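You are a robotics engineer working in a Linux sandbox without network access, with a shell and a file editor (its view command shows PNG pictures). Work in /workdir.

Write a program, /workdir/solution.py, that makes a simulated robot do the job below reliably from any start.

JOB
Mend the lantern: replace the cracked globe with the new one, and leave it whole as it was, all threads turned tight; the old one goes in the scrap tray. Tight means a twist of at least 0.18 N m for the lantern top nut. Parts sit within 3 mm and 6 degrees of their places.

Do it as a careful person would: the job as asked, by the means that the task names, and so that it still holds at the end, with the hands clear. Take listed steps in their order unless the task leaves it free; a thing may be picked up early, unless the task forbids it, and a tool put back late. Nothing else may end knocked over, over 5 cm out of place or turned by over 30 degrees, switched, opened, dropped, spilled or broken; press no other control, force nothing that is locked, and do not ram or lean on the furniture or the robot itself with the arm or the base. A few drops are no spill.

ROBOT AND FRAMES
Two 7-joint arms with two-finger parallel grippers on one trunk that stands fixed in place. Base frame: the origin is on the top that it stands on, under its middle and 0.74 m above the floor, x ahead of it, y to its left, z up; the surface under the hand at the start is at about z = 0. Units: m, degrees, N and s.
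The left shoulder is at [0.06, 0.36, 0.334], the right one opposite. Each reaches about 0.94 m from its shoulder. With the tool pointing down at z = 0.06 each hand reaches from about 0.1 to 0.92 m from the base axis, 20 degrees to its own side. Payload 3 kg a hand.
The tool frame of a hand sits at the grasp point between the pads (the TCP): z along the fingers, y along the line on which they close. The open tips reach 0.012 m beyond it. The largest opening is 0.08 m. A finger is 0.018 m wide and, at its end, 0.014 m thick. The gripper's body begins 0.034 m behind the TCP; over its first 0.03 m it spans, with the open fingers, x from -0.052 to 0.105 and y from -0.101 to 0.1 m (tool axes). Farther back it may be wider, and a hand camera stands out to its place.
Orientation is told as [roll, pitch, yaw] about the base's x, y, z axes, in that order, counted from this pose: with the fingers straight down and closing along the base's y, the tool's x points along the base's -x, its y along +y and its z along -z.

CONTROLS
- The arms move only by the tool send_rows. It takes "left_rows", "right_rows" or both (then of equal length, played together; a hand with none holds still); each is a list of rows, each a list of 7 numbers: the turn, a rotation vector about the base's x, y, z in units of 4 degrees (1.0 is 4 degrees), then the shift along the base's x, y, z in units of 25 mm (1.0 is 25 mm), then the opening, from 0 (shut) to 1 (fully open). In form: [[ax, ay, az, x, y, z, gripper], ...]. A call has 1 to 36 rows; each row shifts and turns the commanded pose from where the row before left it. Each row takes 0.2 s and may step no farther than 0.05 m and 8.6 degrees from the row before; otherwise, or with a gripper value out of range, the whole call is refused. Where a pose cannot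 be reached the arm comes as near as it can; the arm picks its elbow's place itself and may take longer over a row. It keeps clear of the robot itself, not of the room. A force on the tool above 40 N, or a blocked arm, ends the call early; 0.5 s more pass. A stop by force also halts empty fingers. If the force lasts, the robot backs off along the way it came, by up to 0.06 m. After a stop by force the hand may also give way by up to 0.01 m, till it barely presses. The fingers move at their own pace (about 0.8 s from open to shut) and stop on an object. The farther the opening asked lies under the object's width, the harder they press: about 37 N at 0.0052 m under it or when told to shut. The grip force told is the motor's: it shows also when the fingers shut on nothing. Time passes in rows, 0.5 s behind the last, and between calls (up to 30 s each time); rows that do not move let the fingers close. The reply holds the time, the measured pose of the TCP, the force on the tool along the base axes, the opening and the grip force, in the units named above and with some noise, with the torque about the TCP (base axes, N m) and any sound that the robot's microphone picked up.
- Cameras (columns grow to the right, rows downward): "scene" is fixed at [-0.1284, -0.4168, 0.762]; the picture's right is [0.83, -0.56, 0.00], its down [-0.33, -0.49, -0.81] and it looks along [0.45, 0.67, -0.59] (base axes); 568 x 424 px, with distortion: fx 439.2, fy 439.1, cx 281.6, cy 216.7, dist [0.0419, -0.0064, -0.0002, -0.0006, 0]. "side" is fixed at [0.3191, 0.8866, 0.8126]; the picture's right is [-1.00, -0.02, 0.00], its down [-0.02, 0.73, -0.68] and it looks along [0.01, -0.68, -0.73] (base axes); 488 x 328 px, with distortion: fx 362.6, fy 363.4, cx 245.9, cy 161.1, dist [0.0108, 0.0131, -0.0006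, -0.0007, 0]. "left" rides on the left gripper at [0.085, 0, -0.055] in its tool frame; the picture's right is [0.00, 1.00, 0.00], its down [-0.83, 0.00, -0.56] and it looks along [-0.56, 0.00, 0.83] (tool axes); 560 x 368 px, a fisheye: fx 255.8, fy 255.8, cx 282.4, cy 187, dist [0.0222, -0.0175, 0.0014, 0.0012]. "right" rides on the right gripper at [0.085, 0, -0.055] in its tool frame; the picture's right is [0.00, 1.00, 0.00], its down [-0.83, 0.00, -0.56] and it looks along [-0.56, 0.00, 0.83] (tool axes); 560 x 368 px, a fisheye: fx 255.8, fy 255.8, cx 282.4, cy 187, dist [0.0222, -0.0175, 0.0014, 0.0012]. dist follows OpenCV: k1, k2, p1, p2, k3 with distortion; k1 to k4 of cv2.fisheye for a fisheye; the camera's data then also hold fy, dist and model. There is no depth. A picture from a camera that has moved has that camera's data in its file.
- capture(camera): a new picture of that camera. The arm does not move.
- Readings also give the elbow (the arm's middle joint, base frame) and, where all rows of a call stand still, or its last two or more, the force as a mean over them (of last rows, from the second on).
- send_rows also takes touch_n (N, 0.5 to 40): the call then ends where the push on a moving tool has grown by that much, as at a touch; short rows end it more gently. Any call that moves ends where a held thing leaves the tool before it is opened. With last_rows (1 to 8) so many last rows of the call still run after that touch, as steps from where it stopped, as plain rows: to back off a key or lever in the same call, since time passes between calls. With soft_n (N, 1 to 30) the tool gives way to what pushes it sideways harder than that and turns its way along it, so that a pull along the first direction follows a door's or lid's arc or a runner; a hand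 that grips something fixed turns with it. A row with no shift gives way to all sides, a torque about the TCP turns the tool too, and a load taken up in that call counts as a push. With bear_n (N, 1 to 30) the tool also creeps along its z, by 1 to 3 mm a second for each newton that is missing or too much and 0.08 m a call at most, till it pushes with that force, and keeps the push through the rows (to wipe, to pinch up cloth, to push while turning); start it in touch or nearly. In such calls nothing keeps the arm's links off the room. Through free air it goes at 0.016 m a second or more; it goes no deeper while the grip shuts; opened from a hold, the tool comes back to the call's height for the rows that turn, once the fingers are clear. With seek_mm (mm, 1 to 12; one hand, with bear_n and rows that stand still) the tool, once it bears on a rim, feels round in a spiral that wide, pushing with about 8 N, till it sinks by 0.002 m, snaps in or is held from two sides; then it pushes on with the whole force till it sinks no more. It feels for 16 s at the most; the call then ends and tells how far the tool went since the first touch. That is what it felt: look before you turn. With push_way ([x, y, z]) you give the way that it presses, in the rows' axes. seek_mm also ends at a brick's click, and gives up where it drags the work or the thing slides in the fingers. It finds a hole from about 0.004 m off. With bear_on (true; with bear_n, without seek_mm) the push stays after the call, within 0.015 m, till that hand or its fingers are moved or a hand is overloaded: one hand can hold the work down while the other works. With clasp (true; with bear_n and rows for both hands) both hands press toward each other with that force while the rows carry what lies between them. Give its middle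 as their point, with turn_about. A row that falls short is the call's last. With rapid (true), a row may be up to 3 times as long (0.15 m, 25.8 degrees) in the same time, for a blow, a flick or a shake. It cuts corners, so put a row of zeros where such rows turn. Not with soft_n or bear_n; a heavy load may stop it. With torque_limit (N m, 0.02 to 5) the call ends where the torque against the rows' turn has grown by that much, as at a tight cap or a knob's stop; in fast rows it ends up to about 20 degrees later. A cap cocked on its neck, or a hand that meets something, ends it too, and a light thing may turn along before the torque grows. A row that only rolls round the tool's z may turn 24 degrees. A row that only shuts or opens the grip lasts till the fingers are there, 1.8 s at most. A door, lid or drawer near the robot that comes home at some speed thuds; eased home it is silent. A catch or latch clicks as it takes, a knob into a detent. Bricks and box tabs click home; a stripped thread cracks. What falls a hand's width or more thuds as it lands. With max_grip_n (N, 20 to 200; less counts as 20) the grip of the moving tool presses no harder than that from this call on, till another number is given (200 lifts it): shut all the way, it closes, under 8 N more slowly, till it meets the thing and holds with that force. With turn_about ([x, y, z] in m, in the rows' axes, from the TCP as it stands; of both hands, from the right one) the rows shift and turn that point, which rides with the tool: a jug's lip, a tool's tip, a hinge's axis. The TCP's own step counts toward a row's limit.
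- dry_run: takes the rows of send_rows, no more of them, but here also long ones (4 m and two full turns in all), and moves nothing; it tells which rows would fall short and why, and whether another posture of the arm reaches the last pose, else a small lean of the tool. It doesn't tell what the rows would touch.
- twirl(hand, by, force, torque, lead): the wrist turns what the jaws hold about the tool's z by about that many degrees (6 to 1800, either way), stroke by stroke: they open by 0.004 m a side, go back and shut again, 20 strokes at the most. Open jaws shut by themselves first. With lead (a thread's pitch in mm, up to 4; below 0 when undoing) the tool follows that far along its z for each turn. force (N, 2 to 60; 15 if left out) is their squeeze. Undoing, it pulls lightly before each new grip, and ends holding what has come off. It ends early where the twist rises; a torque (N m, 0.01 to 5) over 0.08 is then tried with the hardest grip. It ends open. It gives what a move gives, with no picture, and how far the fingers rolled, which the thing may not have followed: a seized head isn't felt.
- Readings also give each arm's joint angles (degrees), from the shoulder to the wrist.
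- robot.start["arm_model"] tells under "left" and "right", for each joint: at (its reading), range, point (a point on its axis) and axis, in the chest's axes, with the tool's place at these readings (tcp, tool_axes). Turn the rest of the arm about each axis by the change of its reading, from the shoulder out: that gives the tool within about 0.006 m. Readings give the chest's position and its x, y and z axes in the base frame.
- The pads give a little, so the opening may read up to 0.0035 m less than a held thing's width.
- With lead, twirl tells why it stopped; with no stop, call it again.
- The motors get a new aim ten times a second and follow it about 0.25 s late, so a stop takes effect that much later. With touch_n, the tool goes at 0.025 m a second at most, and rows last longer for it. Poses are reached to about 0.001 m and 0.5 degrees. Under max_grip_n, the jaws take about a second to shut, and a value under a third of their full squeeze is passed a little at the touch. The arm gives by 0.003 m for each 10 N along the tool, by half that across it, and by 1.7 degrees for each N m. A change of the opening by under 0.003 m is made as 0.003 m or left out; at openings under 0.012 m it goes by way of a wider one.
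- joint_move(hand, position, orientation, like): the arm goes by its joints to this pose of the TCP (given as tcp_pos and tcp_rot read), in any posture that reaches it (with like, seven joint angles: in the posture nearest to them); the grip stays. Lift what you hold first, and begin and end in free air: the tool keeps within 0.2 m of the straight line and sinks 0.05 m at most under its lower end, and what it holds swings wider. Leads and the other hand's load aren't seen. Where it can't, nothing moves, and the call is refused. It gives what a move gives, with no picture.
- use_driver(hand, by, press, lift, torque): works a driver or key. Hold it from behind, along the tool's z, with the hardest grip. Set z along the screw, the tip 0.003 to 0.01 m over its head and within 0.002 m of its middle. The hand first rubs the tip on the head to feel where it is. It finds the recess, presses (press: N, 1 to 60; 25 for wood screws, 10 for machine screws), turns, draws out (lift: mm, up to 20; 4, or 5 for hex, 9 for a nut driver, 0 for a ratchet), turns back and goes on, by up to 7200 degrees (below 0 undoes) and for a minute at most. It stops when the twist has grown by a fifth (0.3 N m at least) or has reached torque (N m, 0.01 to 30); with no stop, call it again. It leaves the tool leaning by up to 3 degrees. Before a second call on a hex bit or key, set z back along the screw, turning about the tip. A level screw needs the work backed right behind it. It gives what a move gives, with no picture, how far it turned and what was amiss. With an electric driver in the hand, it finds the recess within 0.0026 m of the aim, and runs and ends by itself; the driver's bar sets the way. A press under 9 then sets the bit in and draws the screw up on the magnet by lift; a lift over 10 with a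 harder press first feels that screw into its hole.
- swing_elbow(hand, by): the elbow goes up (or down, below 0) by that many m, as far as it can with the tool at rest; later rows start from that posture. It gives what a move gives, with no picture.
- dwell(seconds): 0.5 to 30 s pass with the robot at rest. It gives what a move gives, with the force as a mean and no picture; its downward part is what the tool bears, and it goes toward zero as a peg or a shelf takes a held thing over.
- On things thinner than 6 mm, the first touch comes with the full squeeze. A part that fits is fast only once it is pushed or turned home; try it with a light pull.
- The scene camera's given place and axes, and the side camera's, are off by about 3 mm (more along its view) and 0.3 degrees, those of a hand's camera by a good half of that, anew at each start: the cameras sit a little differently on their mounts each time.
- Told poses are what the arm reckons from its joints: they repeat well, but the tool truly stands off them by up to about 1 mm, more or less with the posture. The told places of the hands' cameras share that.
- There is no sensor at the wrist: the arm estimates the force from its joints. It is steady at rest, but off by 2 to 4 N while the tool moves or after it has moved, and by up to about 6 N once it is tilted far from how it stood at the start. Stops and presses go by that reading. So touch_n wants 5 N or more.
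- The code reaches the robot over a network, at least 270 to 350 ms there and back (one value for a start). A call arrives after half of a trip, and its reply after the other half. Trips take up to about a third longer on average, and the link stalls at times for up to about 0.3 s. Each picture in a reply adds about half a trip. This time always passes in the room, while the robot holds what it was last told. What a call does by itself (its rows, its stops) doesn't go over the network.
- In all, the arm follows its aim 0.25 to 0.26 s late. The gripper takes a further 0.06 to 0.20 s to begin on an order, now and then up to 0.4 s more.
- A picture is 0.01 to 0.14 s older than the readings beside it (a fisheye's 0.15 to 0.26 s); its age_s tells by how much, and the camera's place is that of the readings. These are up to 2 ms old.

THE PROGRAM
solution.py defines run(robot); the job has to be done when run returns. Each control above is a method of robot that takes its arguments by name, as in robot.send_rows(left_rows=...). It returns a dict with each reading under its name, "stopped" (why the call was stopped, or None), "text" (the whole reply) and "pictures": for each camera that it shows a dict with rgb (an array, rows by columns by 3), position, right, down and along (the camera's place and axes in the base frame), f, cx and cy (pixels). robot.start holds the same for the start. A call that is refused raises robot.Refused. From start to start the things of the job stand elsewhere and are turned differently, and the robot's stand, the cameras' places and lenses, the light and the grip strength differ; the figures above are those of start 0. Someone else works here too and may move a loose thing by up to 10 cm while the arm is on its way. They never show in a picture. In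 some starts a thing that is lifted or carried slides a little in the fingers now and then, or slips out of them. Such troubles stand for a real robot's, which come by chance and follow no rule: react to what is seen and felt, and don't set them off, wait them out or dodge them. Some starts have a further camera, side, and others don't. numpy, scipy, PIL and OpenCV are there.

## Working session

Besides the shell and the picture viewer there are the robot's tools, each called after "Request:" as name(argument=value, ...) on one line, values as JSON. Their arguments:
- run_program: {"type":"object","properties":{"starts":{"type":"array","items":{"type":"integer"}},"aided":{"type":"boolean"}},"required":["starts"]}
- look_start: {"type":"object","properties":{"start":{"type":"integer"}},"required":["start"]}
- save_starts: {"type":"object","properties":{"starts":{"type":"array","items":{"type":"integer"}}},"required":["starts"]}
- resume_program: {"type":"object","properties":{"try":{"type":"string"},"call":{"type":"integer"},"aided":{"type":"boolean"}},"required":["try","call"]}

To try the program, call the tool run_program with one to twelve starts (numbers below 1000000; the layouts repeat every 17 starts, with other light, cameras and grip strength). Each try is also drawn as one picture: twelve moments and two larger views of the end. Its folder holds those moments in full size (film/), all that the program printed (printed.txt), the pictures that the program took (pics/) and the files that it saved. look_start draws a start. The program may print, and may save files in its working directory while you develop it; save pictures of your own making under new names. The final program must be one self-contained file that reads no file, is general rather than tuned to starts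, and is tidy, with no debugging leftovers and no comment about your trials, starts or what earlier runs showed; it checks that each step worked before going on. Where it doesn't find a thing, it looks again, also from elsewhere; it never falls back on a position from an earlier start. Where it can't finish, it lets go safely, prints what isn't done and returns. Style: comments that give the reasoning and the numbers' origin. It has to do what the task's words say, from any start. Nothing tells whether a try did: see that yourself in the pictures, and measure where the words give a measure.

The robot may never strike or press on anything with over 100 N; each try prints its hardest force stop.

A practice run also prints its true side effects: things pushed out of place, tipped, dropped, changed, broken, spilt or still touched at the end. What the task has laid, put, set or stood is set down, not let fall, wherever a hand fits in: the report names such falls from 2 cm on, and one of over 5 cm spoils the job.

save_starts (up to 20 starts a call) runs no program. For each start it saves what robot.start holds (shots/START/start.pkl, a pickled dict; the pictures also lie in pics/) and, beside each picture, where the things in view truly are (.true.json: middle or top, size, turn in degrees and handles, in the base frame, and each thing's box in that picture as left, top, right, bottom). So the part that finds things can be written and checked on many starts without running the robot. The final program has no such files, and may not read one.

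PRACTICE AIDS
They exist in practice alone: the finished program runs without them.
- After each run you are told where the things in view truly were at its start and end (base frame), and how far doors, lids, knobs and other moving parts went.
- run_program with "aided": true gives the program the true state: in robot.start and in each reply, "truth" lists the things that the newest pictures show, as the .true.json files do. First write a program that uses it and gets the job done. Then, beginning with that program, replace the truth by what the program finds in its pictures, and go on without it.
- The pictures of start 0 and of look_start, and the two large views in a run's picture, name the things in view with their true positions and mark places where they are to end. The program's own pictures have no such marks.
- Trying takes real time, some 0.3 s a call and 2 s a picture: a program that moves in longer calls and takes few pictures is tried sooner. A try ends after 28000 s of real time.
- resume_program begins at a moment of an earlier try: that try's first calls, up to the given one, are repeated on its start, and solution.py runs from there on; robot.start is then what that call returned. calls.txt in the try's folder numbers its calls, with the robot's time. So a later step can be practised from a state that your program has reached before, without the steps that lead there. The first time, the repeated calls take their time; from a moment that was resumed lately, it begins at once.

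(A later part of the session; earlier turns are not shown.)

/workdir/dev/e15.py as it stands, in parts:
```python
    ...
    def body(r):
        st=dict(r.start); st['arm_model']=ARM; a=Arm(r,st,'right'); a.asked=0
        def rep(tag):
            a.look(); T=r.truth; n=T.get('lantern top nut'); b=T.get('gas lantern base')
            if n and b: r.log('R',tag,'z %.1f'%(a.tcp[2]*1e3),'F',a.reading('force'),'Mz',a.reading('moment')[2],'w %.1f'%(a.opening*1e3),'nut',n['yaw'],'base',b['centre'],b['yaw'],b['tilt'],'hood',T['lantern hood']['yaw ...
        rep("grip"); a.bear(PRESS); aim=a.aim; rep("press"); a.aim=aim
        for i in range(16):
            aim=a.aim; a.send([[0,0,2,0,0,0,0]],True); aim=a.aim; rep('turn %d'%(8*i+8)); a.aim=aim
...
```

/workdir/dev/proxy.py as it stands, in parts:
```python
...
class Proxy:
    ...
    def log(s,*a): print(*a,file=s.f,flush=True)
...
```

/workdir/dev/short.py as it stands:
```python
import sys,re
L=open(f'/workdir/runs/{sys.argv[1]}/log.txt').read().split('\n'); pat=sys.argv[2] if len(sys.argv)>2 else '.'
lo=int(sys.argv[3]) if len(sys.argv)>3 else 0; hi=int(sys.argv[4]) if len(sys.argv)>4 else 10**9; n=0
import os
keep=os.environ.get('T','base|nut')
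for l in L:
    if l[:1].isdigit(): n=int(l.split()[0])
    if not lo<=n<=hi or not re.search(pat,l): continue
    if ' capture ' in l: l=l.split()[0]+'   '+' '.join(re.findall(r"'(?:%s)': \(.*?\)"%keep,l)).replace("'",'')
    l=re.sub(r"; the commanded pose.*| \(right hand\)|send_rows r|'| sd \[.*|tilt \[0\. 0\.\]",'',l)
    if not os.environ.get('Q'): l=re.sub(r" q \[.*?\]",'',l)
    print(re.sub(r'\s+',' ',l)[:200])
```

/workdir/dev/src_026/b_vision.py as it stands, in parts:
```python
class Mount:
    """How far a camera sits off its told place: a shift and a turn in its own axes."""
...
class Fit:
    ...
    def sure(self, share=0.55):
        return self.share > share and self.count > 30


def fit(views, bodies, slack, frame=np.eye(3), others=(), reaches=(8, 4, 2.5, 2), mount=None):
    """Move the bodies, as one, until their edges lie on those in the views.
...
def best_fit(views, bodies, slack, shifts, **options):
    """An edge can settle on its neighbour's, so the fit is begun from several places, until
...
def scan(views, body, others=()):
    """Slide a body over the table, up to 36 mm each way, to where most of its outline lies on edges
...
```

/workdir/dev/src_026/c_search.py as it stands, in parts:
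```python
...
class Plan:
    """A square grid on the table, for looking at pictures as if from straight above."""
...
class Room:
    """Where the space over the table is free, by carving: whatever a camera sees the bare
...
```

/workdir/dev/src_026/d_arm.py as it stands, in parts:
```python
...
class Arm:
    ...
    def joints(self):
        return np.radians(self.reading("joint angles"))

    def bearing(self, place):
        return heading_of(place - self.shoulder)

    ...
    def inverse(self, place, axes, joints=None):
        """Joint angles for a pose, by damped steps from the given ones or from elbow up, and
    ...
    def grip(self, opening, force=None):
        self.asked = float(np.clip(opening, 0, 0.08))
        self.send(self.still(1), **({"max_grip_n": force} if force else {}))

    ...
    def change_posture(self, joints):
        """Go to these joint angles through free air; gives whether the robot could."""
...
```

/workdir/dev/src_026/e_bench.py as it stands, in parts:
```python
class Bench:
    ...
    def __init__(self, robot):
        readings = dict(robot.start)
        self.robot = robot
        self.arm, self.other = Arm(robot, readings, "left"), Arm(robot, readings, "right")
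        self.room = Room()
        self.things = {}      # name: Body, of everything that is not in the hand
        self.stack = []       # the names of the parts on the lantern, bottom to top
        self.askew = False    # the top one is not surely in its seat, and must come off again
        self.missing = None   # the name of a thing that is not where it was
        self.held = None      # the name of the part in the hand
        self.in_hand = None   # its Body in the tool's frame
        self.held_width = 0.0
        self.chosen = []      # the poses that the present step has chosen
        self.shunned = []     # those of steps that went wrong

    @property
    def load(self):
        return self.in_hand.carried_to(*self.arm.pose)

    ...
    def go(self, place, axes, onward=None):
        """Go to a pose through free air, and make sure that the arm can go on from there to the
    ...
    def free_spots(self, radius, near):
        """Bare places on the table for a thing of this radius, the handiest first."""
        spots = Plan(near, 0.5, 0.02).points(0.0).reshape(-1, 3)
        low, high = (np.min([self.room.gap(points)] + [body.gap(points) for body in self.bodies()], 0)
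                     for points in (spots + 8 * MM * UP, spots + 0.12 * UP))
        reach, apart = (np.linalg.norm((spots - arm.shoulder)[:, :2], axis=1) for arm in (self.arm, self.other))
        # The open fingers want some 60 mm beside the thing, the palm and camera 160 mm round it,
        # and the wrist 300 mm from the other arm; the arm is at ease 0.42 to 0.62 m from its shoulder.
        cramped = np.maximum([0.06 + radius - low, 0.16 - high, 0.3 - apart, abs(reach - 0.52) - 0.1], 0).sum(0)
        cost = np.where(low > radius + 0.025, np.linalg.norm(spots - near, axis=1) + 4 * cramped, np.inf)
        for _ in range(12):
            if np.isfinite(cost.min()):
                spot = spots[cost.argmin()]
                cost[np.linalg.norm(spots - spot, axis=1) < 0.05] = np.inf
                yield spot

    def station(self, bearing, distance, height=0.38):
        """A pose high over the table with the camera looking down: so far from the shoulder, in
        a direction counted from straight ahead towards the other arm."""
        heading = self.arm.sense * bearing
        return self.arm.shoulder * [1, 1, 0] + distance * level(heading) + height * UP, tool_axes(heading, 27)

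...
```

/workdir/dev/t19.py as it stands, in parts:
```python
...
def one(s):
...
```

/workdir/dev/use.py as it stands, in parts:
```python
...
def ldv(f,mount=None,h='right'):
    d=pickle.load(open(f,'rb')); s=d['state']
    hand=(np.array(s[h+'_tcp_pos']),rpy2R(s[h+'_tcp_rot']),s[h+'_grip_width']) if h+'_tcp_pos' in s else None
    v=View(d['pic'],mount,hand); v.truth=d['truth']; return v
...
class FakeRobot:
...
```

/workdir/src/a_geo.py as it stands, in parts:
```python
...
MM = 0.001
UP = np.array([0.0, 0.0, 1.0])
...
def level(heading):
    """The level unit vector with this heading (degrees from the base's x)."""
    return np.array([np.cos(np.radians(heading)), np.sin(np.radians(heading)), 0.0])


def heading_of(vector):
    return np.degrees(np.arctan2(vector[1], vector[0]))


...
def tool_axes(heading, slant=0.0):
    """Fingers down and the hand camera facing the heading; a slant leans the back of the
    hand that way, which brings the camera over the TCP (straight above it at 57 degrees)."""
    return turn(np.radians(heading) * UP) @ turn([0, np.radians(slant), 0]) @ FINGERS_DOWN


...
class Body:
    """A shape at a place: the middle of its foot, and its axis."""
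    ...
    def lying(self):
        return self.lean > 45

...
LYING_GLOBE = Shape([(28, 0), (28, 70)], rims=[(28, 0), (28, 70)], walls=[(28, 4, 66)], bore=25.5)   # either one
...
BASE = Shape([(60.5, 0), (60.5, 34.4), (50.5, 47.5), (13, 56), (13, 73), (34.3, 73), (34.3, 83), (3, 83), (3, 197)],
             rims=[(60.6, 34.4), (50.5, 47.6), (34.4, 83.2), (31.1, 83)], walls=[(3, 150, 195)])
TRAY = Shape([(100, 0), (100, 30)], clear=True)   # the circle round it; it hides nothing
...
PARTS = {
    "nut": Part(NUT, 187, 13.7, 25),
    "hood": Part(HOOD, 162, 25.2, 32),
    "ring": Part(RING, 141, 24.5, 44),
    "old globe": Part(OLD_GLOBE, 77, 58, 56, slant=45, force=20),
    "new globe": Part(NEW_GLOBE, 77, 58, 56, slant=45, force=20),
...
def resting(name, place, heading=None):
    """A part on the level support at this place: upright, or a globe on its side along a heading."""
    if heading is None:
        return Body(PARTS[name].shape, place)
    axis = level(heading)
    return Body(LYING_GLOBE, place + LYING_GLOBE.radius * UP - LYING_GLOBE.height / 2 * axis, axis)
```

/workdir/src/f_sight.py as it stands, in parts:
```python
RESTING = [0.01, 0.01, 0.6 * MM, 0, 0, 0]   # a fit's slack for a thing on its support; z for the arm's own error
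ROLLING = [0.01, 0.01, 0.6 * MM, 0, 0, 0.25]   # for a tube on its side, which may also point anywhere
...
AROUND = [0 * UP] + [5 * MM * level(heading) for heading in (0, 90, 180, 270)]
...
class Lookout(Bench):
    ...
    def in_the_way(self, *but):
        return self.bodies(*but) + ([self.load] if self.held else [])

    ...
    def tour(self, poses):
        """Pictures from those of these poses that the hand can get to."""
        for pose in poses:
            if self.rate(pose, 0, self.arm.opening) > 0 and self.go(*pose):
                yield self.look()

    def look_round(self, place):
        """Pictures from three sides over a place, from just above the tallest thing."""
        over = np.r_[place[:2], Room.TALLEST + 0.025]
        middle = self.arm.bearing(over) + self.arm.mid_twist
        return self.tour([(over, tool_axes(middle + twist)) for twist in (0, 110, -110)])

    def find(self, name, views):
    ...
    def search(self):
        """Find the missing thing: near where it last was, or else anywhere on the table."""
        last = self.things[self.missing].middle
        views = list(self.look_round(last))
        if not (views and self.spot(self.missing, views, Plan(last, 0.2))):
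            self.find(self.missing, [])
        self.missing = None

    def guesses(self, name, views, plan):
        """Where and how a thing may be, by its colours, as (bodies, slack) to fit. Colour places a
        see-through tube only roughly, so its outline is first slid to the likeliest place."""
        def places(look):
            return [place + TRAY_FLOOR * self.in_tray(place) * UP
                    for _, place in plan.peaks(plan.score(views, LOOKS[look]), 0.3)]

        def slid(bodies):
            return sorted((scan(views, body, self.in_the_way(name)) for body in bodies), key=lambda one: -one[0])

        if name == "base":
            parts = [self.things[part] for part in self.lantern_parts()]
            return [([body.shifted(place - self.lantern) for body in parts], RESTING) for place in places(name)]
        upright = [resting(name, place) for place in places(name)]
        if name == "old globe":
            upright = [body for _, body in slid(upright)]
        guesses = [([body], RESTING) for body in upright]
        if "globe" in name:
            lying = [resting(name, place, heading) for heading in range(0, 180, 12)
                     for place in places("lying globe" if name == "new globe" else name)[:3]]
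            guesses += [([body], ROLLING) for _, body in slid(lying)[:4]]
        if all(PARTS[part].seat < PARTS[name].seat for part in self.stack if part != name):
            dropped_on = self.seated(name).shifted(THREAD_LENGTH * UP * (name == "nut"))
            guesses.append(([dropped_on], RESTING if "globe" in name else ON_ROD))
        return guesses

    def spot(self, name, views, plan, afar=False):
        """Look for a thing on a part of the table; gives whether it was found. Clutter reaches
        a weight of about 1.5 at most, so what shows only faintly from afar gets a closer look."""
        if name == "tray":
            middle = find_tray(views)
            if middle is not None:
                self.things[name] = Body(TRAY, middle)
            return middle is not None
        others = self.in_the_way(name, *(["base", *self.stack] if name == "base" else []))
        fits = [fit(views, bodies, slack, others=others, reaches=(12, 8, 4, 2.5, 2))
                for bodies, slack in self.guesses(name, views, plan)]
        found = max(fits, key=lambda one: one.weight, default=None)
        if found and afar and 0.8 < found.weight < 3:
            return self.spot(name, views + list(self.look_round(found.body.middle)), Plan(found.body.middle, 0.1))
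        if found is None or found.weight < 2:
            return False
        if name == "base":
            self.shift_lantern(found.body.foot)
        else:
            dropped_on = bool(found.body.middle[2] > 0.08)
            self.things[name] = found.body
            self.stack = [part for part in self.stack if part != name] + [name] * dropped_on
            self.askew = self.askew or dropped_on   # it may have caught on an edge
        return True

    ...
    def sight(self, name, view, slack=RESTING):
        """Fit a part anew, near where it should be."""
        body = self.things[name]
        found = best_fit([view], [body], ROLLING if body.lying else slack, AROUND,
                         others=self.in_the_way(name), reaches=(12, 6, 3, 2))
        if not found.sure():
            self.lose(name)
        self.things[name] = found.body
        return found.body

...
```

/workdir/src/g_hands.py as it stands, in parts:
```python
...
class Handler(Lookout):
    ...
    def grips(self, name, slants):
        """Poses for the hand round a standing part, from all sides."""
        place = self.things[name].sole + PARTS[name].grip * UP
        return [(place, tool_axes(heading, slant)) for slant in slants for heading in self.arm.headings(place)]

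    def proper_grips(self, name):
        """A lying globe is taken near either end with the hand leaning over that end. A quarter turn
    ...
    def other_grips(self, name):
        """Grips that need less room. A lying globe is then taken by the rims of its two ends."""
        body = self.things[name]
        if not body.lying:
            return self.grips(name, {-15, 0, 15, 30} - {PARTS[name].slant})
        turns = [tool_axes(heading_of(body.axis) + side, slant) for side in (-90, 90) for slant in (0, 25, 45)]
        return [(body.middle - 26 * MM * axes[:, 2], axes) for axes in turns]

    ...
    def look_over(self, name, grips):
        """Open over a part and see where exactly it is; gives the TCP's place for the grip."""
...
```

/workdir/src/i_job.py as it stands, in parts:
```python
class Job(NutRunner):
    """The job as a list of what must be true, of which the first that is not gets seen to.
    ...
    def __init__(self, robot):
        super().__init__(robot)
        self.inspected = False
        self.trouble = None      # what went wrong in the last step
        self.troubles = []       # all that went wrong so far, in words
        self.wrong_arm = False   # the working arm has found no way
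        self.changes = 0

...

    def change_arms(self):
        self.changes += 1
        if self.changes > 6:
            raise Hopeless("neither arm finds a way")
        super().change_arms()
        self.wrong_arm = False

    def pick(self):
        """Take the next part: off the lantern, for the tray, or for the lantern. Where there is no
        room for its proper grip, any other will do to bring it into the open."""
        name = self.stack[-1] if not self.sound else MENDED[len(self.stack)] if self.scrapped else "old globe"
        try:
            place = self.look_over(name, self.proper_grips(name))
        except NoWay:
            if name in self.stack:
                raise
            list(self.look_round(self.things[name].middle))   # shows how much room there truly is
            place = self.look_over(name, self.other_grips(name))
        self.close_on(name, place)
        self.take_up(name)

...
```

```bash
cd /workdir && cat > dev/t24.py <<'EOF'
import re,glob,sys
for f in sorted(glob.glob('/workdir/runs/02[3-9]_start*/log.txt')+glob.glob('/workdir/runs/0[3-9]?_start*/log.txt')):
    if len(sys.argv)>1 and not re.search(sys.argv[1],f): continue
    n=0;fl=[];step=''
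    for l in open(f):
        if l.startswith('STEP'): step=l.split()[1]
        m=re.search(r" q \[(.*?)\]",l)
        if m:
            q=[int(x) for x in m[1].split(',')]; n+=1
            if abs(q[2])>95: fl.append((int(l.split()[0]),step,q))
    print(f.split('/')[-2],n,len(fl),fl[:1],fl[-1:])
EOF
python3 dev/t24.py
```

```text
023_start34 312 0 [] []
023_start35 388 346 [(94, 'take_nut_off', [-26, 53, 98, 132, -57, 72, -116])] [(625, 'put_aside', [-120, -33, 164, 129, 25, 20, -198])]
023_start36 382 339 [(94, 'take_nut_off', [-13, 56, 96, 129, -60, 73, -114])] [(617, 'put_aside', [-120, -42, 146, 121, 48, 31, 28])]
023_start38 323 0 [] []
023_start39 313 0 [] []
023_start40 413 317 [(167, 'take_nut_off', [-28, -3, 101, 139, 5, 41, 86])] [(656, 'put_aside', [-92, -42, 146, 122, 47, 30, -122])]
023_start41 383 353 [(77, 'take_nut_off', [-36, 16, 99, 134, -22, 50, -138])] [(619, 'put_aside', [-114, -36, 146, 132, 49, 26, -94])]
023_start42 391 337 [(112, 'take_nut_off', [-33, -8, 97, 138, 11, 42, 82])] [(628, 'put_aside', [-100, -39, 147, 128, 49, 27, -110])]
023_start43 375 334 [(90, 'take_nut_off', [-24, 53, 97, 130, -57, 72, -115])] [(606, 'put_aside', [-115, -35, 147, 134, 51, 24, -96])]
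023_start44 320 0 [] []
023_start45 352 0 [] []
023_start48 297 0 [] []
024_start48 17 0 [] []
025_start34 493 3 [(696, 'change_arms', [41, -24, -137, 27, -22, 132, 6])] [(773, 'change_arms', [41, -24, -136, 27, -23, 132, 7])]
025_start36 461 93 [(106, 'take_nut_off', [-31, 3, 104, 133, -3, 48, -34])] [(238, 'take_nut_off', [-42, -1, 114, 132, 2, 48, 88])]
025_start48 615 0 [] []
027_start29 78 0 [] []
027_start44 52 0 [] []
028_start46 629 198 [(168, 'take_nut_off', [-9, 60, 97, 126, -62, 77, -136])] [(557, 'search', [-163, -57, 126, 32, 38, 128, -12])]
028_start52 371 101 [(128, 'take_nut_off', [-33, -7, 97, 138, 11, 42, 82])] [(279, 'pick', [-53, 7, 117, 136, -9, 47, 96])]
028_start54 466 0 [] []
028_start55 523 0 [] []
028_start56 957 0 [] []
028_start57 608 0 [] []
028_start58 482 96 [(160, 'take_nut_off', [-25, 60, 98, 129, -62, 77, -137])] [(309, 'pick', [-48, 15, 123, 144, -17, 45, 103])]
028_start59 1621 1524 [(161, 'take_nut_off', [-27, 47, 98, 133, -52, 67, -133])] [(3126, 'pick', [-83, -47, 138, 94, 43, 68, 18])]
028_start60 527 120 [(162, 'take_nut_off', [-37, -12, 101, 136, 17, 43, 78])] [(337, 'put_aside', [-113, -22, 130, 147, 44, 24, 58])]
028_start61 858 31 [(328, 'pick', [-30, -34, 96, 141, -24, 7, -99])] [(387, 'pick', [-96, -56, 144, 32, 38, 109, -143])]
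028_start62 544 0 [] []
028_start64 481 0 [] []
```

```bash
cd /workdir && Q=1 T='new' python3 dev/short.py 028_start59 '^[0-9]' 376 470 | cut -c1-190 | head -90
```

```text
376 new: (436, 154, 35, -110, 0)
377 t592.9 1 [0.3213, -0.2089, 0.1122] [-0.5, 45.1, 75.1] F [0.8, 0.3, -0.8] Mz 0.08 w 0.0557 17.0 q [-87, -12, 131, 149, -17, 63, -21] 
378 t599.0 28 {touch_n: 6} [0.3209, -0.2088, 0.0633] [-0.5, 45.1, 75.1] F [0.4, -0.1, -0.4] Mz 0.22 w 0.0557 17.0 q [-91, -22, 137, 148, -9, 55, -24] stopped in row 26: the force on the tool
379 t600.2 1 [0.3208, -0.2088, 0.0633] [-0.5, 45.1, 75.1] F [0.2, -0.4, -0.3] Mz 0.2 w 0.0797 0.0 q [-91, -22, 137, 148, -9, 55, -24] 
380 t602.0 5 [0.3206, -0.2092, 0.1133] [-0.5, 45.0, 75.1] F [0.7, -0.2, -0.3] Mz 0.07 w 0.0797 0.1 q [-85, -11, 129, 149, -17, 63, -21] 
381 new: (436, 154, 35, -110, 0)
382 dry every row is in reach
383 t605.5 6 [0.3211, -0.2094, 0.3051] [-0.5, 44.8, 75.1] F [-0.5, -0.6, -2.1] Mz -0.06 w 0.0797 0.0 q [-88, 24, 136, 140, -30, 102, -12] 
384 t606.8 swing_elbow r 0 {by: 0.2} [0.3212, -0.2093, 0.3049] [-0.5, 45.1, 75.1] F [0.7, 1.5, -0.1] Mz -0.04 w 0.0797 0.2 q [-98, 20, 145, 141, -28, 100, -16] right hand out of reach, appro
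385 dry every row is in reach
386 t610.3 11 [0.4337, 0.1551, 0.3049] [0.1, 0.3, 99.0] F [-0.1, 1.2, 2.3] Mz -0.01 w 0.0797 0.1 q [-92, -21, 141, 100, 14, 65, -54] 
387 new: (436, 154, 35, -110, 0)
388 dry every row is in reach
389 dry every row is in reach
390 t615.1 14 [0.4337, 0.1546, 0.305] [0.1, 0.2, -150.8] F [0.5, 1.0, 0.7] Mz 0.01 w 0.0797 0.1 q [-90, -21, 140, 100, 15, 64, -164] 
391 t616.7 swing_elbow r 0 {by: 0.2} [0.4339, 0.1546, 0.305] [0.1, 0.1, -151.1] F [1.2, 0.9, -0.4] Mz 0.2 w 0.0797 0.1 q [-108, -17, 160, 101, 6, 63, -159] right hand out of reach, approache
392 dry every row is in reach
393 t618.0 1 [0.4346, 0.1537, 0.305] [0.1, 0.1, -151.1] F [1.0, 0.6, -1.0] Mz 0.2 w 0.0797 0.1 q [-108, -17, 160, 101, 6, 63, -159] 
394 new: (436, 154, 35, -110, 0)
395 dry every row is in reach
396 dry every row is in reach
397 t623.7 18 [0.4337, 0.1542, 0.3049] [0.0, -0.2, 67.6] F [0.8, 1.3, 0.0] Mz 0.04 w 0.0797 0.0 q [-77, -27, 122, 100, 25, 66, -29] 
398 t625.4 swing_elbow r 0 {by: 0.2} [0.4341, 0.1537, 0.3053] [-0.1, -0.2, 67.8] F [0.2, 1.3, 0.1] Mz 0.11 w 0.0797 0.2 q [-96, -19, 146, 101, 12, 64, -21] right hand out of reach, approache
399 dry every row is in reach
400 t628.7 10 [0.4349, 0.1541, 0.3053] [0.2, 0.4, -11.4] F [-0.3, 0.9, 0.7] Mz 0.06 w 0.0797 0.0 q [-80, -26, 126, 100, 23, 66, 51] 
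401 t630.0 swing_elbow r 0 {by: 0.2} [0.4348, 0.1539, 0.3052] [0.1, 0.4, -11.2] F [-0.2, 0.8, -1.1] Mz 0.06 w 0.0797 0.0 q [-84, -23, 132, 100, 19, 65, 53] right hand out of reach, approache
402 dry every row is in reach
403 t631.4 1 [0.4336, 0.1543, 0.3051] [0.2, -0.3, -11.2] F [0.9, 0.2, 0.7] Mz 0.0 w 0.0797 0.1 q [-84, -23, 132, 100, 19, 65, 53] 
404 new: (436, 154, 35, -110, 0)
405 dry every row is in reach
406 t633.8 swing_elbow r 0 {by: 0.2} [0.4335, 0.1544, 0.305] [0.1, -0.3, -11.2] F [0.1, -0.2, -0.7] Mz 0.04 w 0.0797 0.0 q [-93, -20, 143, 101, 13, 64, 57] right hand out of reach, approache
407 dry every row is in reach
408 t636.4 7 [0.4349, 0.1542, 0.3045] [-0.1, 0.1, 39.4] F [0.7, 1.3, 0.2] Mz 0.13 w 0.0797 0.1 q [-92, -21, 141, 100, 14, 64, 5] 
409 dry every row is in reach
410 t645.4 6 {touch_n: 12} [0.4343, 0.1539, 0.1088] [0.0, 0.1, 39.2] F [-0.1, 2.2, -0.2] Mz 0.04 w 0.0797 0.1 q [-91, -40, 142, 106, 33, 46, -6] 
411 new: (436, 154, 35, -110, 0)
412 t646.9 1 [0.4357, 0.155, 0.1084] [-0.1, 0.1, 39.2] F [0.1, 0.8, 0.8] Mz 0.07 w 0.0797 0.1 q [-91, -40, 142, 106, 34, 46, -6] 
413 t649.8 10 {touch_n: 8} [0.4355, 0.1549, 0.0581] [-0.1, 0.1, 39.2] F [0.5, 2.0, 0.9] Mz 0.07 w 0.0797 0.1 q [-93, -46, 145, 104, 38, 42, -8] 
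414 t652.2 1 {max_grip_n: 20} [0.4357, 0.1549, 0.0582] [-0.1, 0.1, 38.8] F [1.2, 1.1, 1.3] Mz 0.07 w 0.0554 17.6 q [-93, -46, 145, 104, 38, 42, -8] 
415 new: (435, 155, 35, -110, 0)
416 t654.6 5 [0.4349, 0.155, 0.0878] [-0.1, 0.1, 38.8] F [1.3, 0.7, -0.7] Mz -0.01 w 0.0554 17.2 q [-91, -43, 142, 105, 36, 45, -7] 
417 dry every row is in reach
418 t656.8 3 [0.4354, 0.1551, 0.189] [0.0, 0.1, 38.7] F [1.4, 0.7, -0.6] Mz -0.04 w 0.0552 17.8 q [-87, -33, 136, 105, 28, 53, -2] 
419 t658.5 swing_elbow r 0 {by: 0.2} [0.4356, 0.1549, 0.1887] [-0.1, 0.1, 38.7] F [2.4, 1.4, -0.9] Mz 0.04 w 0.0552 17.1 q [-106, -26, 159, 106, 12, 50, 7] right hand out of reach, approache
420 dry every row is in reach
421 t660.4 4 [0.3277, 0.2209, 0.1878] [-0.2, 0.1, 50.6] F [1.4, 1.1, 0.2] Mz 0.18 w 0.0552 17.0 q [-80, -31, 142, 105, 24, 52, 0] 
422 t661.7 swing_elbow r 0 {by: 0.2} [0.3281, 0.2212, 0.1883] [0.2, 0.0, 50.5] F [1.4, 1.6, 0.1] Mz 0.11 w 0.0552 16.9 q [-88, -28, 150, 106, 18, 51, 3] right hand out of reach, approached a
423 dry every row is in reach
424 t663.7 3 [0.3286, 0.221, 0.0874] [-0.1, 0.0, 50.4] F [0.3, 1.1, -1.0] Mz 0.12 w 0.0552 16.9 q [-81, -43, 143, 105, 35, 44, -7] 
425 new: (328, 220, 64, -98, 0)
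426 t665.2 1 [0.3283, 0.2209, 0.0873] [-0.3, 0.1, 50.5] F [-0.3, 0.2, -1.0] Mz 0.07 w 0.0552 17.6 q [-81, -43, 143, 105, 35, 45, -7] 
427 t669.5 18 {touch_n: 6} [0.3287, 0.2212, 0.0585] [-0.2, 0.1, 50.5] F [0.6, 1.1, -0.6] Mz 0.02 w 0.0552 17.6 q [-81, -47, 143, 104, 39, 43, -9] stopped in row 17: the force on the tool cha
428 t670.8 1 [0.3288, 0.2211, 0.0585] [-0.2, 0.1, 50.5] F [0.8, 1.1, -0.3] Mz 0.03 w 0.08 0.2 q [-81, -47, 143, 104, 39, 43, -9] 
429 t672.8 6 [0.3293, 0.2209, 0.1078] [-0.2, 0.1, 50.5] F [0.6, 0.5, -1.0] Mz -0.04 w 0.08 0.1 q [-78, -42, 139, 105, 36, 47, -8] 
430 new: (328, 221, 35, -98, 0)
431 dry right hand would fall short: row 13 (row 13: the arm would meet the other arm; short by 0.0 m and 5.0 degrees; another posture of the arm reaches the last pose)
432 dry right hand would fall short: row 13 (row 13: the arm would meet the other arm; short by 0.0 m and 5.0 degrees; another posture of the arm reaches the last pose)
433 dry every row is in reach
434 t676.3 4 [0.3288, 0.2202, 0.2339] [-0.2, 0.0, 50.5] F [1.9, 0.2, -1.1] Mz -0.14 w 0.08 0.1 q [-72, -31, 131, 103, 27, 59, -2] 
435 t677.9 swing_elbow r 0 {by: 0.2} [0.3295, 0.221, 0.2332] [-0.2, 0.0, 50.5] F [0.8, 1.4, -0.1] Mz 0.02 w 0.08 0.1 q [-91, -24, 153, 104, 13, 55, 7] right hand out of reach, approached as 
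436 dry every row is in reach
437 t682.8 18 [0.3011, 0.1644, 0.2337] [0.1, 45.3, 100.0] F [-0.8, -1.1, -0.3] Mz 0.24 w 0.08 0.0 q [-77, -45, 138, 80, 1, 101, -40] 
438 t684.3 swing_elbow r 0 {by: 0.2} [0.3011, 0.1643, 0.234] [-0.1, 45.3, 100.0] F [0.6, 0.6, -1.2] Mz 0.04 w 0.08 0.1 q [-89, -39, 155, 80, -8, 102, -33] right hand out of reach, approached
439 dry right hand would fall short: row 1, 2 (row 1: the arm would meet the other arm; short by 0.009 m and 1.0 degrees; another posture of the arm reaches the last pose)
440 dry right hand would fall short: row 2, 3 (row 2: the arm would meet the other arm; short by 0.011 m and 2.0 degrees; another posture of the arm reaches the last pose)
441 dry every row is in reach
442 dry every row is in reach
443 t687.3 3 [0.3729, 0.1982, 0.2333] [0.1, 44.8, 110.2] F [-0.1, 0.8, -0.5] Mz 0.17 w 0.08 0.1 q [-86, -52, 141, 67, -4, 99, -51] 
444 t688.6 swing_elbow r 0 {by: 0.2} [0.3724, 0.1983, 0.2335] [0.0, 44.8, 110.1] F [1.5, -0.2, -0.9] Mz -0.01 w 0.08 0.2 q [-90, -50, 147, 67, -8, 99, -48] right hand out of reach, approache
445 dry right hand would fall short: row 2, 3, 4 (row 2: the arm would meet the other arm; short by 0.02 m and 0.0 degrees; another posture of the arm reaches the last pose)
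446 dry right hand would fall short: row 3 (row 3: the arm would meet the other arm; short by 0.015 m and 4.0 degrees; another posture of the arm reaches the last pose)
447 dry every row is in reach
448 t690.9 swing_elbow r 0 {by: 0.2} [0.3729, 0.1985, 0.2338] [-0.1, 44.8, 110.0] F [-0.1, 0.1, -1.6] Mz 0.13 w 0.08 0.1 q [-96, -48, 158, 67, -15, 100, -45] right hand out of reach, approac
449 dry every row is in reach
450 t692.5 2 [0.3723, 0.1985, 0.2338] [0.1, 45.0, 125.6] F [-0.4, 0.1, -0.7] Mz 0.04 w 0.08 0.0 q [-87, -42, 151, 81, -19, 87, -54] 
451 t693.9 swing_elbow r 0 {by: 0.2} [0.3725, 0.1994, 0.2334] [0.0, 45.0, 125.4] F [0.7, 0.2, -0.4] Mz 0.01 w 0.08 0.1 q [-95, -40, 161, 80, -25, 88, -51] right hand out of reach, approached
452 dry right hand would fall short: row 3, 4 (row 3: the arm would meet the other arm; short by 0.011 m and 0.0 degrees; another posture of the arm reaches the last pose)
453 dry every row is in reach
454 t696.0 3 [0.372, 0.1994, 0.306] [0.0, 44.8, 125.5] F [0.3, 0.4, -0.6] Mz -0.26 w 0.08 0.0 q [-86, -38, 149, 76, -20, 93, -58] 
455 dry every row is in reach
456 t698.8 8 [0.3277, 0.2217, 0.305] [0.0, 0.2, 110.3] F [1.7, 0.7, -0.1] Mz 0.03 w 0.08 0.1 q [-79, -22, 139, 99, 15, 65, -55] 
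457 t700.4 swing_elbow r 0 {by: 0.2} [0.3276, 0.2217, 0.3052] [0.0, 0.3, 110.3] F [1.6, -0.4, 0.7] Mz 0.07 w 0.08 0.1 q [-95, -18, 158, 99, 7, 64, -50] right hand out of reach, approached as
458 dry every row is in reach
459 t701.8 1 [0.3276, 0.2216, 0.3049] [0.1, -0.2, 110.3] F [0.7, 1.2, 0.8] Mz 0.14 w 0.08 0.1 q [-96, -18, 158, 100, 8, 64, -50] 
460 new: (328, 221, 35, -98, 0)
461 dry every row is in reach
462 dry every row is in reach
463 t706.7 14 [0.3279, 0.2217, 0.3047] [-0.1, -0.2, -139.4] F [0.9, 1.0, 0.1] Mz 0.01 w 0.08 0.1 q [-80, -22, 140, 99, 16, 65, -165] 
464 t708.2 swing_elbow r 0 {by: 0.2} [0.3282, 0.2218, 0.3046] [-0.1, -0.2, -139.6] F [1.8, 3.3, 0.9] Mz 0.05 w 0.08 0.0 q [-94, -19, 156, 99, 8, 64, -160] right hand out of reach, approached
465 dry every row is in reach
```

```bash
cd /workdir && cp -r src dev/src_028 && cat > dev/t25.py <<'EOF'
exec(open('/workdir/dev/use.py').read())
import time
rng=np.random.default_rng(0)
cases=[]
for run in ('028_start46','027_start29','026_start12'):
    F=pickle.load(open(f'/workdir/runs/{run}/fits.pkl','rb')); seen=set()
    for f in F:
        if f['shapes']==['LYING_GLOBE'] and len(f['views'])==1 and f['slack'][5]>0 and f['views'][0] not in seen:
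            n=f['views'][0]; seen.add(n); m=Mount(); m.error=f['mount']
            d=pickle.load(open(f'/workdir/runs/{run}/v{n:04d}.pkl','rb')); s=d['state']; h=min(('left','right'),key=lambda h:np.linalg.norm(np.array(s[h+'_tcp_pos'])-d['pic']['position']))
            v=ldv(f'/workdir/runs/{run}/v{n:04d}.pkl',m,h); oth=[Body(globals()[s],a,b) for s,a,b in f['others']]
            b=Body(LYING_GLOBE,*f['poses'][0]); b=resting('new globe',b.middle*[1,1,0],heading_of(b.axis))
            best=max((fit([v],[resting('new globe',b.sole+[x,y,0],heading_of(b.axis)+a)],ROLLING,others=oth,reaches=(4,3,2,2)) for x in np.arange(-8,9,4)*MM for y in np.arange(-8,9,4)*MM for a in(-4,0,4)),key=lambda f:f.share)
            cases.append((run,n,v,oth,best)); print(run,n,'%.2f'%best.share,best.body.middle*1e3,d['truth'].get('new globe',{}).get('centre'))
pickle.dump([(r,n,v.mount.error,b.body.foot,b.body.axis,b.share) for r,n,v,o,b in cases],open('/workdir/dev/lying.pkl','wb'))
def A(v,b,o): return best_fit([v],[b],ROLLING,AROUND,others=o,reaches=(12,6,3,2))
def B(v,b,o):
    s=max((scan([v],resting('new globe',b.sole,heading_of(b.axis)+a),o) for a in (-6,-3,0,3,6)),key=lambda x:x[0])[1]
    return best_fit([v],[s],ROLLING,[0*UP]+[2*MM*level(h) for h in(0,90,180,270)],others=o,reaches=(6,3,2))
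def C(v,b,o): return best_fit([v],[b],ROLLING,AROUND+[9*MM*level(h) for h in range(0,360,45)],others=o,reaches=(12,6,3,2))
def D(v,b,o):
    s=scan([v],b,o)[1]
    return best_fit([v],[b],ROLLING,[s.foot-b.foot+x for x in AROUND]+AROUND,others=o,reaches=(12,6,3,2))
for nm,fn in(('A',A),('B',B),('C',C),('D',D)):
    rng=np.random.default_rng(0); t=time.time(); out=[]
    for run,n,v,oth,best in cases:
        ok=0
        for k in range(8):
            b=resting('new globe',best.body.middle*[1,1,0]+np.r_[rng.normal(0,4*MM,2),0],heading_of(best.body.axis)+rng.normal(0,3))
            f=fn(v,b,oth); ok+=f.sure() and np.linalg.norm(f.body.middle-best.body.middle)<1.5*MM
        out.append(ok)
    print(nm,out,sum(out),'%.1f s'%((time.time()-t)/8/len(cases)))
EOF
timeout 550 python3 dev/t25.py
```

```text
028_start46 390 0.99 [485.8  174.05  28.83] [0.486, 0.175, 0.028]
028_start46 409 0.79 [447.57 -41.78  28.49] [0.448, -0.041, 0.028]
028_start46 451 0.74 [448.05 -41.62  28.45] [0.448, -0.041, 0.028]
028_start46 501 0.83 [447.73 -41.64  28.39] [0.448, -0.041, 0.028]
028_start46 595 0.77 [434.67 -39.9   28.83] [0.435, -0.039, 0.028]
028_start46 636 0.83 [434.29 -39.59  28.78] [0.435, -0.039, 0.028]
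028_start46 655 0.70 [448.43 -46.73  28.38] [0.449, -0.046, 0.028]
028_start46 665 0.64 [448.41 -47.21  28.49] [0.449, -0.046, 0.028]
027_start29 107 0.96 [486.99 173.44  27.92] [0.486, 0.175, 0.028]
027_start29 125 0.92 [369.24  55.37  28.27] [0.368, 0.056, 0.028]
027_start29 132 0.89 [369.08  55.89  28.  ] [0.368, 0.056, 0.028]Traceback (most recent call last):
  File "/workdir/dev/t25.py", line 6, in <module>
    F=pickle.load(open(f'/workdir/runs/{run}/fits.pkl','rb')); seen=set()
                  ~~~~^^^^^^^^^^^^^^^^^^^^^^^^^^^^^^^^^^^^^^
FileNotFoundError: [Errno 2] No such file or directory: '/workdir/runs/026_start12/fits.pkl'
```

```bash
cd /workdir && sed -i "s/,'026_start12')/)/; s/; print(run,n,'%.2f'.*//" dev/t25.py && timeout 570 python3 dev/t25.py
```

```text
A [np.int64(8), np.int64(7), np.int64(1), np.int64(8), np.int64(5), np.int64(7), np.int64(8), np.int64(5), np.int64(8), np.int64(6), np.int64(8)] 71 0.1 s
B [np.int64(8), np.int64(8), np.int64(8), np.int64(8), np.int64(8), np.int64(8), np.int64(8), np.int64(7), np.int64(8), np.int64(8), np.int64(8)] 87 0.1 s
C [np.int64(8), np.int64(8), np.int64(3), np.int64(8), np.int64(6), np.int64(8), np.int64(8), np.int64(6), np.int64(8), np.int64(8), np.int64(8)] 79 0.1 s
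D [np.int64(8), np.int64(8), np.int64(1), np.int64(8), np.int64(7), np.int64(8), np.int64(8), np.int64(7), np.int64(8), np.int64(8), np.int64(8)] 79 0.1 s
```

```bash
cd /workdir && python3 - <<'EOF'
import re
def sub(f,a,b):
    s=open(f).read(); assert s.count(a)==1,(f,a,s.count(a)); open(f,'w').write(s.replace(a,b))
F='src/f_sight.py'
sub(F,'''        """Pictures from three sides over a place, from just above the tallest thing."""
        over = np.r_[place[:2], Room.TALLEST + 0.025]
        middle = self.arm.bearing(over) + self.arm.mid_twist
        return self.tour([(over, tool_axes(middle + twist)) for twist in (0, 110, -110)])
''','''        """Pictures of a place from four sides, from just above the tallest thing."""
        over = np.r_[place[:2], Room.TALLEST + 0.025]
        headings = self.arm.bearing(over) + self.arm.mid_twist + np.array([-135, -45, 45, 135])
        return self.tour([(over - 0.08 * level(heading), tool_axes(heading)) for heading in headings])
''')
sub(F,'''    def guesses(self, name, views, plan):
        """Where and how a thing may be, by its colours, as (bodies, slack) to fit. Colour places a
        see-through tube only roughly, so its outline is first slid to the likeliest place."""
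''','''    def slid(self, name, views, bodies):
        """These guesses at a part, each slid onto the edges near it; the likeliest first."""
        scans = [scan(views, body, self.in_the_way(name)) for body in bodies]
        return [body for _, body in sorted(scans, key=lambda one: -one[0])]

    def guesses(self, name, views, plan):
        """Where and how a thing may be, as (bodies, slack) to fit. Its colours place it well on the
        bare table, but up to 20 mm off if it is see-through or stands next to something."""
''')
sub(F,'''        def slid(bodies):
            return sorted((scan(views, body, self.in_the_way(name)) for body in bodies), key=lambda one: -one[0])

''','')
sub(F,'''        if name == "old globe":
            upright = [body for _, body in slid(upright)]
        guesses = [([body], RESTING) for body in upright]
''','''        guesses = [([body], RESTING) for body in upright + self.slid(name, views, upright)[:2]]
''')
sub(F,'''            guesses += [([body], ROLLING) for _, body in slid(lying)[:4]]''','''            guesses += [([body], ROLLING) for body in self.slid(name, views, lying)[:4]]''')
sub(F,'''        found = max(fits, key=lambda one: one.weight, default=None)
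''','''        if name != "base":   # on the rod, a part cannot lie under its seat
            fits = [one for one in fits if not 0.04 < one.body.foot[2] < PARTS[name].seat - 2.5 * MM]
        found = max(fits, key=lambda one: (min(one.weight, 2), one.share), default=None)
''')
sub(F,'''            self.things[name] = found.body
            self.stack = [part for part in self.stack if part != name] + [name] * dropped_on
            self.askew = self.askew or dropped_on   # it may have caught on an edge
''','''            self.askew = dropped_on or (self.askew and name not in self.stack)   # it may have caught on an edge
            self.things[name] = found.body
            self.stack = [part for part in self.stack if part != name] + [name] * dropped_on
''')
sub(F,'''        """Fit a part anew, near where it should be."""
        body = self.things[name]
        found = best_fit([view], [body], ROLLING if body.lying else slack, AROUND,
                         others=self.in_the_way(name), reaches=(12, 6, 3, 2))
''','''        """Fit a part anew, near where it should be. Streaks in a lying globe's glass would catch
        a wide search for edges, so there the outline is first slid into place as a whole."""
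        body, shifts, reaches = self.things[name], np.array(AROUND), (12, 6, 3, 2)
        if body.lying:
            turned = [resting(name, body.sole, heading_of(body.axis) + degrees) for degrees in range(-6, 7, 3)]
            body, slack, shifts, reaches = self.slid(name, [view], turned)[0], ROLLING, 0.4 * shifts, reaches[1:]
        found = best_fit([view], [body], slack, shifts, others=self.in_the_way(name), reaches=reaches)
''')
G='src/g_hands.py'
sub(G,'''        """Poses for the hand round a standing part, from all sides."""
        place = self.things[name].sole + PARTS[name].grip * UP
        return [(place, tool_axes(heading, slant)) for slant in slants for heading in self.arm.headings(place)]
''','''        """Poses for the hand round a standing part, from all sides. At any slant the fingertips'
        lowest corner (12 mm beyond the TCP, 9 mm beside it) is as high as in the proper grip."""
        def dip(slant):
            return (12 * np.cos(np.radians(slant)) + 9 * abs(np.sin(np.radians(slant)))) * MM

        place = self.things[name].sole + (PARTS[name].grip - dip(PARTS[name].slant)) * UP
        return [(place + dip(slant) * UP, tool_axes(heading, slant))
                for slant in slants for heading in self.arm.headings(place)]
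''')
sub(G,'{-15, 0, 15, 30} - {PARTS[name].slant}','{-25, -12, 0, 15, 30, 45} - {PARTS[name].slant}')
E='src/e_bench.py'
sub(E,'''        self.shunned = []     # those of steps that went wrong
''','''        self.shunned = []     # those of steps that went wrong
        self.awkward = []     # places where there was no room for a part's proper grip
        self.wrong_arm = False   # the working arm has found no way, and is to hand over
''')
sub(E,'''        # The open fingers want some 60 mm beside the thing, the palm and camera 160 mm round it,
        # and the wrist 300 mm from the other arm; the arm is at ease 0.42 to 0.62 m from its shoulder.
        cramped = np.maximum([0.06 + radius - low, 0.16 - high, 0.3 - apart, abs(reach - 0.52) - 0.1], 0).sum(0)
        cost = np.where(low > radius + 0.025, np.linalg.norm(spots - near, axis=1) + 4 * cramped, np.inf)
''','''        # The open fingers want some 60 mm beside the thing, the palm and camera 160 mm round it, and a
        # slanted wrist 380 mm from the other arm; an arm is at ease 0.42 to 0.62 m from its shoulder.
        lacks = [0.06 + radius - low, 0.16 - high, 0.38 - apart, abs(reach - 0.52) - 0.1]
        lacks += [abs(apart - 0.52) - 0.1] * self.wrong_arm
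        lacks += [0.1 - np.linalg.norm((spots - place)[:, :2], axis=1) for place in self.awkward]
        cost = np.linalg.norm(spots - near, axis=1) + 4 * np.maximum(lacks, 0).sum(0)
        cost[low < radius + 0.025] = np.inf
''')
sub(E,'''    def change_arms(self):
        """Put the working arm away''','''    def untwist(self):
        """The shoulder may turn over as the elbow drifts, after which the elbow cannot be raised
        fully. High over the table the arm can go back to its usual posture."""
        if abs(self.arm.joints[2]) > np.pi / 2 and self.go(*self.station(0, 0.45, 0.45)):
            self.arm.change_posture(self.arm.inverse(*self.arm.pose)[0])

    def change_arms(self):
        """Put the working arm away''')
J='src/i_job.py'
sub(J,'''        self.wrong_arm = False   # the working arm has found no way
''','')
sub(J,'''        try:
            place = self.look_over(name, self.proper_grips(name))
        except NoWay:
            if name in self.stack:
                raise
''','''        self.untwist()
        try:
            place = self.look_over(name, self.proper_grips(name))
        except NoWay:
            if name in self.stack:
                raise
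            self.awkward.append(self.things[name].middle)
''')
EOF
python3 dev/lint.py; cat dev/t17.py | head -40; cat dev/t19.py | head -30
```

```text
exec(open('/workdir/dev/use.py').read())
import time,sys
_fit=fit; W=[]
def fit(*a,**k):
    f=_fit(*a,**k); W.append(f); return f
def side(f):
    d=pickle.load(open(f,'rb')); s=d['state']; return min(('left','right'),key=lambda h:np.linalg.norm(np.array(s[h+'_tcp_pos'])-d['pic']['position']))
def survey_test(run,s,counts=(5,)):
    j=Job(FakeRobot(pickle.load(open(f'/workdir/shots/{s%17}/start.pkl','rb'))))
    fs=sorted(glob.glob(f'/workdir/runs/{run}/v*.pkl'))[:max(counts)]; V=[ldv(f,None,side(f)) for f in fs]; T=V[-1].truth
    for c in counts:
        j.things={}; j.stack=["old globe", *MENDED[1:]]; j.things["base"]=Body(BASE,0*UP); j.things.update({n:j.seated(n) for n in j.stack})
        out=[]
        for name,key in (('base','gas lantern base'),('new globe','new globe')):
            W.clear(); t=time.time(); ok=j.spot(name,V[:c],Plan()); true=np.array(T[key]['centre'])
            W.sort(key=lambda f:-f.weight)
            d=[np.linalg.norm((f.body.middle-true)[:2])*1e3 for f in W]
            wrong=[f.weight for f,x in zip(W,d) if x>12]
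            out.append('%s %s w %.1f sh %.2f off %.1f %s wrong %.1f (%.1fs)'%(name,ok,W[0].weight,W[0].share,d[0],'L%d'%heading_of(W[0].body.axis) if W[0].body.lying else 'U',max(wrong,default=-9),time.time()-t))
        print(run,c,*out,sep=' | ',flush=True)
if __name__=='__main__':
    survey_test('018_start12',12,(5,6,7,8))
    for s in (34,35,36,38,39,40,41,42,43,44,45,48): survey_test('023_start%d'%s,s)
    for s in (10,13,14): survey_test('012_start%d'%s,s)
exec(open('/workdir/dev/t17.py').read().split("if __name__")[0])
from multiprocessing import Pool
def one(s):
    run='023_start%d'%s
    F=pickle.load(open(f'/workdir/runs/{run}/fits.pkl','rb')); m=Mount(); cal=[f for f in F if np.any(f['mount'])][0]; m.error=cal['mount']
    j=Job(FakeRobot(pickle.load(open(f'/workdir/shots/{s%17}/start.pkl','rb'))))
    fs=sorted(glob.glob(f'/workdir/runs/{run}/v*.pkl'))[1:5]; V=[ldv(f,m,side(f)) for f in fs]; T=V[-1].truth
    j.stack=["old globe", *MENDED[1:]]; j.things["base"]=Body(BASE,np.array(T['gas lantern base']['centre'])*[1,1,0]); j.things.update({n:j.seated(n) for n in j.stack})
    out=[run,side('/workdir/runs/%s/v%04d.pkl'%(run,cal['views'][0]))]
    for c in (2,3,4):
        W.clear(); ok=j.spot('new globe',V[:c],Plan()); j.things.pop('new globe',None); true=np.array(T['new globe']['centre'])
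        d=[np.linalg.norm((f.body.middle-true)[:2])*1e3 for f in W]
        out.append('%d: right %.1f wrong %.1f'%(c,max([f.weight for f,x in zip(W,d) if x<=12 and not f.body.lying],default=-9),max([f.weight for f,x in zip(W,d) if x>12 or f.body.lying],default=-9)))
    return ' | '.join(out)
if __name__=='__main__':
    with Pool(4) as p: print(*p.map(one,(34,35,36,38,39,40,41,42,43,44,45,48)),sep='\n')
```

```bash
cd /workdir && cat > dev/t26.py <<'EOF'
exec(open('/workdir/dev/t21.py').read().split("if __name__")[0])
import sys,time
KEY={'nut':'lantern top nut','hood':'lantern hood','ring':None,'new globe':'new globe','old globe':None,'base':'gas lantern base'}
def side(f):
    d=pickle.load(open(f,'rb')); s=d['state']; return min(('left','right'),key=lambda h:np.linalg.norm(np.array(s[h+'_tcp_pos'])-d['pic']['position']))
def one(run):
    L=open(f'/workdir/runs/{run}/log.txt').read().split('\n'); F=pickle.load(open(f'/workdir/runs/{run}/fits.pkl','rb')); out=[]
    n=0; cur=None; name=None; jobs=[]
    for l in L:
        if l[:1].isdigit():
            n=int(l.split()[0])
            if cur is not None and ' capture ' in l: cur[2].append(n)
        if l.startswith('STEP'):
            m=re.search(r"Unfinished\('the (.*?) (is not where|slipped)",l)
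            if m: name=m[1]
            cur=None
            if l.split()[1]=='search': cur=[name,n,[],l]; jobs.append(cur)
    for name,n,vs,l in jobs:
        m=re.match(r"STEP (\S+) (\w+) held (.*?) stack (\[.*?\]) trouble (.*?) (\{.*)",l)
        j=Job(FakeRobot(pickle.load(open('/workdir/shots/0/start.pkl','rb'))))
        j.stack=ast.literal_eval(m[4]); j.things={k:Body({'base':BASE,'tray':TRAY}.get(k) or PARTS[k].shape,np.array(f)*MM) for k,f in ast.literal_eval(m[6]).items()}
        mt=Mount(); mt.error=[f for f in F if f['views'] and f['views'][0]==vs[0]][0]['mount']
        V=[ldv(f'/workdir/runs/{run}/v{k:04d}.pkl',mt,m[2]) for k in vs[:4]]; t=time.time()
        last=j.things[name].middle; ok=j.spot(name,V,Plan(last,0.2)); T=V[-1].truth
        key=[k for k in T if {'old globe':'cracked','base':'base'}.get(name,name) in k and (name!='new globe' or 'new' in k)][0]
        out.append('%s %d %s was %s -> %s %s true %s %.0fs'%(run,n,name,(last[:2]*1e3).round(),ok,(j.things[name].middle*1e3).round(),T[key]['centre'],time.time()-t))
    return '\n'.join(out)
if __name__=='__main__':
    from multiprocessing import Pool
    runs=[r.split('/')[-2] for r in sorted(glob.glob('/workdir/runs/%s_start*/fits.pkl'%sys.argv[1]))]
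    with Pool(2) as p: print(*[x for x in p.map(one,runs) if x],sep='\n')
EOF
timeout 500 python3 dev/t26.py '02[58]'
```

```text
025_start34 672 old globe was [272. -61.] -> True [296. -40.  39.] true [0.294, -0.039, 0.039] 1s
028_start46 412 new globe was [469. -13.] -> True [449. -42.  27.] true [0.448, -0.041, 0.028] 1s
028_start46 454 new globe was [436. -75.] -> True [449. -42.  27.] true [0.448, -0.041, 0.028] 1s
028_start46 510 new globe was [447. -42.] -> False [447. -42.  35.] true [0.435, -0.039, 0.028] 2s
028_start46 598 new globe was [424. -73.] -> True [435. -40.  27.] true [0.435, -0.039, 0.028] 1s
028_start52 379 ring was [294.  77.] -> True [486. 188.  10.] true [0.486, 0.19, 0.011] 0s
028_start52 403 ring was [278.  77.] -> True [486. 188.  10.] true [0.486, 0.19, 0.011] 0s
028_start52 437 ring was [283.  76.] -> True [486. 189.  10.] true [0.486, 0.19, 0.011] 0s
028_start52 461 ring was [278.  77.] -> True [486. 188.  10.] true [0.486, 0.19, 0.011] 0s
028_start58 342 new globe was [273. 202.] -> True [341. 209.  34.] true [0.339, 0.208, 0.035] 0s
028_start58 426 hood was [ 492. -263.] -> True [ 499. -246.   11.] true [0.498, -0.247, 0.013] 1s
028_start60 478 hood was [ 485. -289.] -> True [ 532. -315.   11.] true [0.529, -0.316, 0.013] 1s
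028_start62 406 ring was [436.  61.] -> True [438.  10.   9.] true [0.438, 0.011, 0.011] 0s
```

```bash
cd /workdir && timeout 570 python3 dev/t19.py
```

```text
023_start34 | right | 2: right 0.0 wrong 0.8 | 3: right 2.9 wrong 0.8 | 4: right 4.2 wrong -0.0
023_start35 | right | 2: right 0.0 wrong 1.2 | 3: right 4.5 wrong 0.6 | 4: right 4.5 wrong 0.6
023_start36 | right | 2: right 4.5 wrong 0.4 | 3: right 5.7 wrong 0.8 | 4: right 4.7 wrong 1.1
023_start38 | right | 2: right 0.0 wrong -0.0 | 3: right 0.0 wrong -0.0 | 4: right 4.2 wrong 0.6
023_start39 | right | 2: right 3.8 wrong 0.5 | 3: right 5.2 wrong 1.2 | 4: right 6.4 wrong 0.2
023_start40 | right | 2: right 0.0 wrong -0.0 | 3: right 3.2 wrong 0.0 | 4: right 2.8 wrong 0.8
023_start41 | right | 2: right 0.0 wrong 0.0 | 3: right 3.2 wrong 0.0 | 4: right 2.4 wrong 0.0
023_start42 | right | 2: right 4.4 wrong 1.5 | 3: right 5.4 wrong 0.0 | 4: right 4.9 wrong 1.4
023_start43 | right | 2: right 4.6 wrong 0.7 | 3: right 5.7 wrong 0.0 | 4: right 5.7 wrong 0.6
023_start44 | right | 2: right 0.0 wrong 0.7 | 3: right 0.0 wrong 0.8 | 4: right 0.0 wrong 0.0
023_start45 | right | 2: right 0.0 wrong -0.0 | 3: right 0.0 wrong -0.0 | 4: right 3.9 wrong 0.6
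023_start48 | right | 2: right 0.0 wrong -0.0 | 3: right 4.4 wrong 0.4 | 4: right 4.7 wrong 0.5
```

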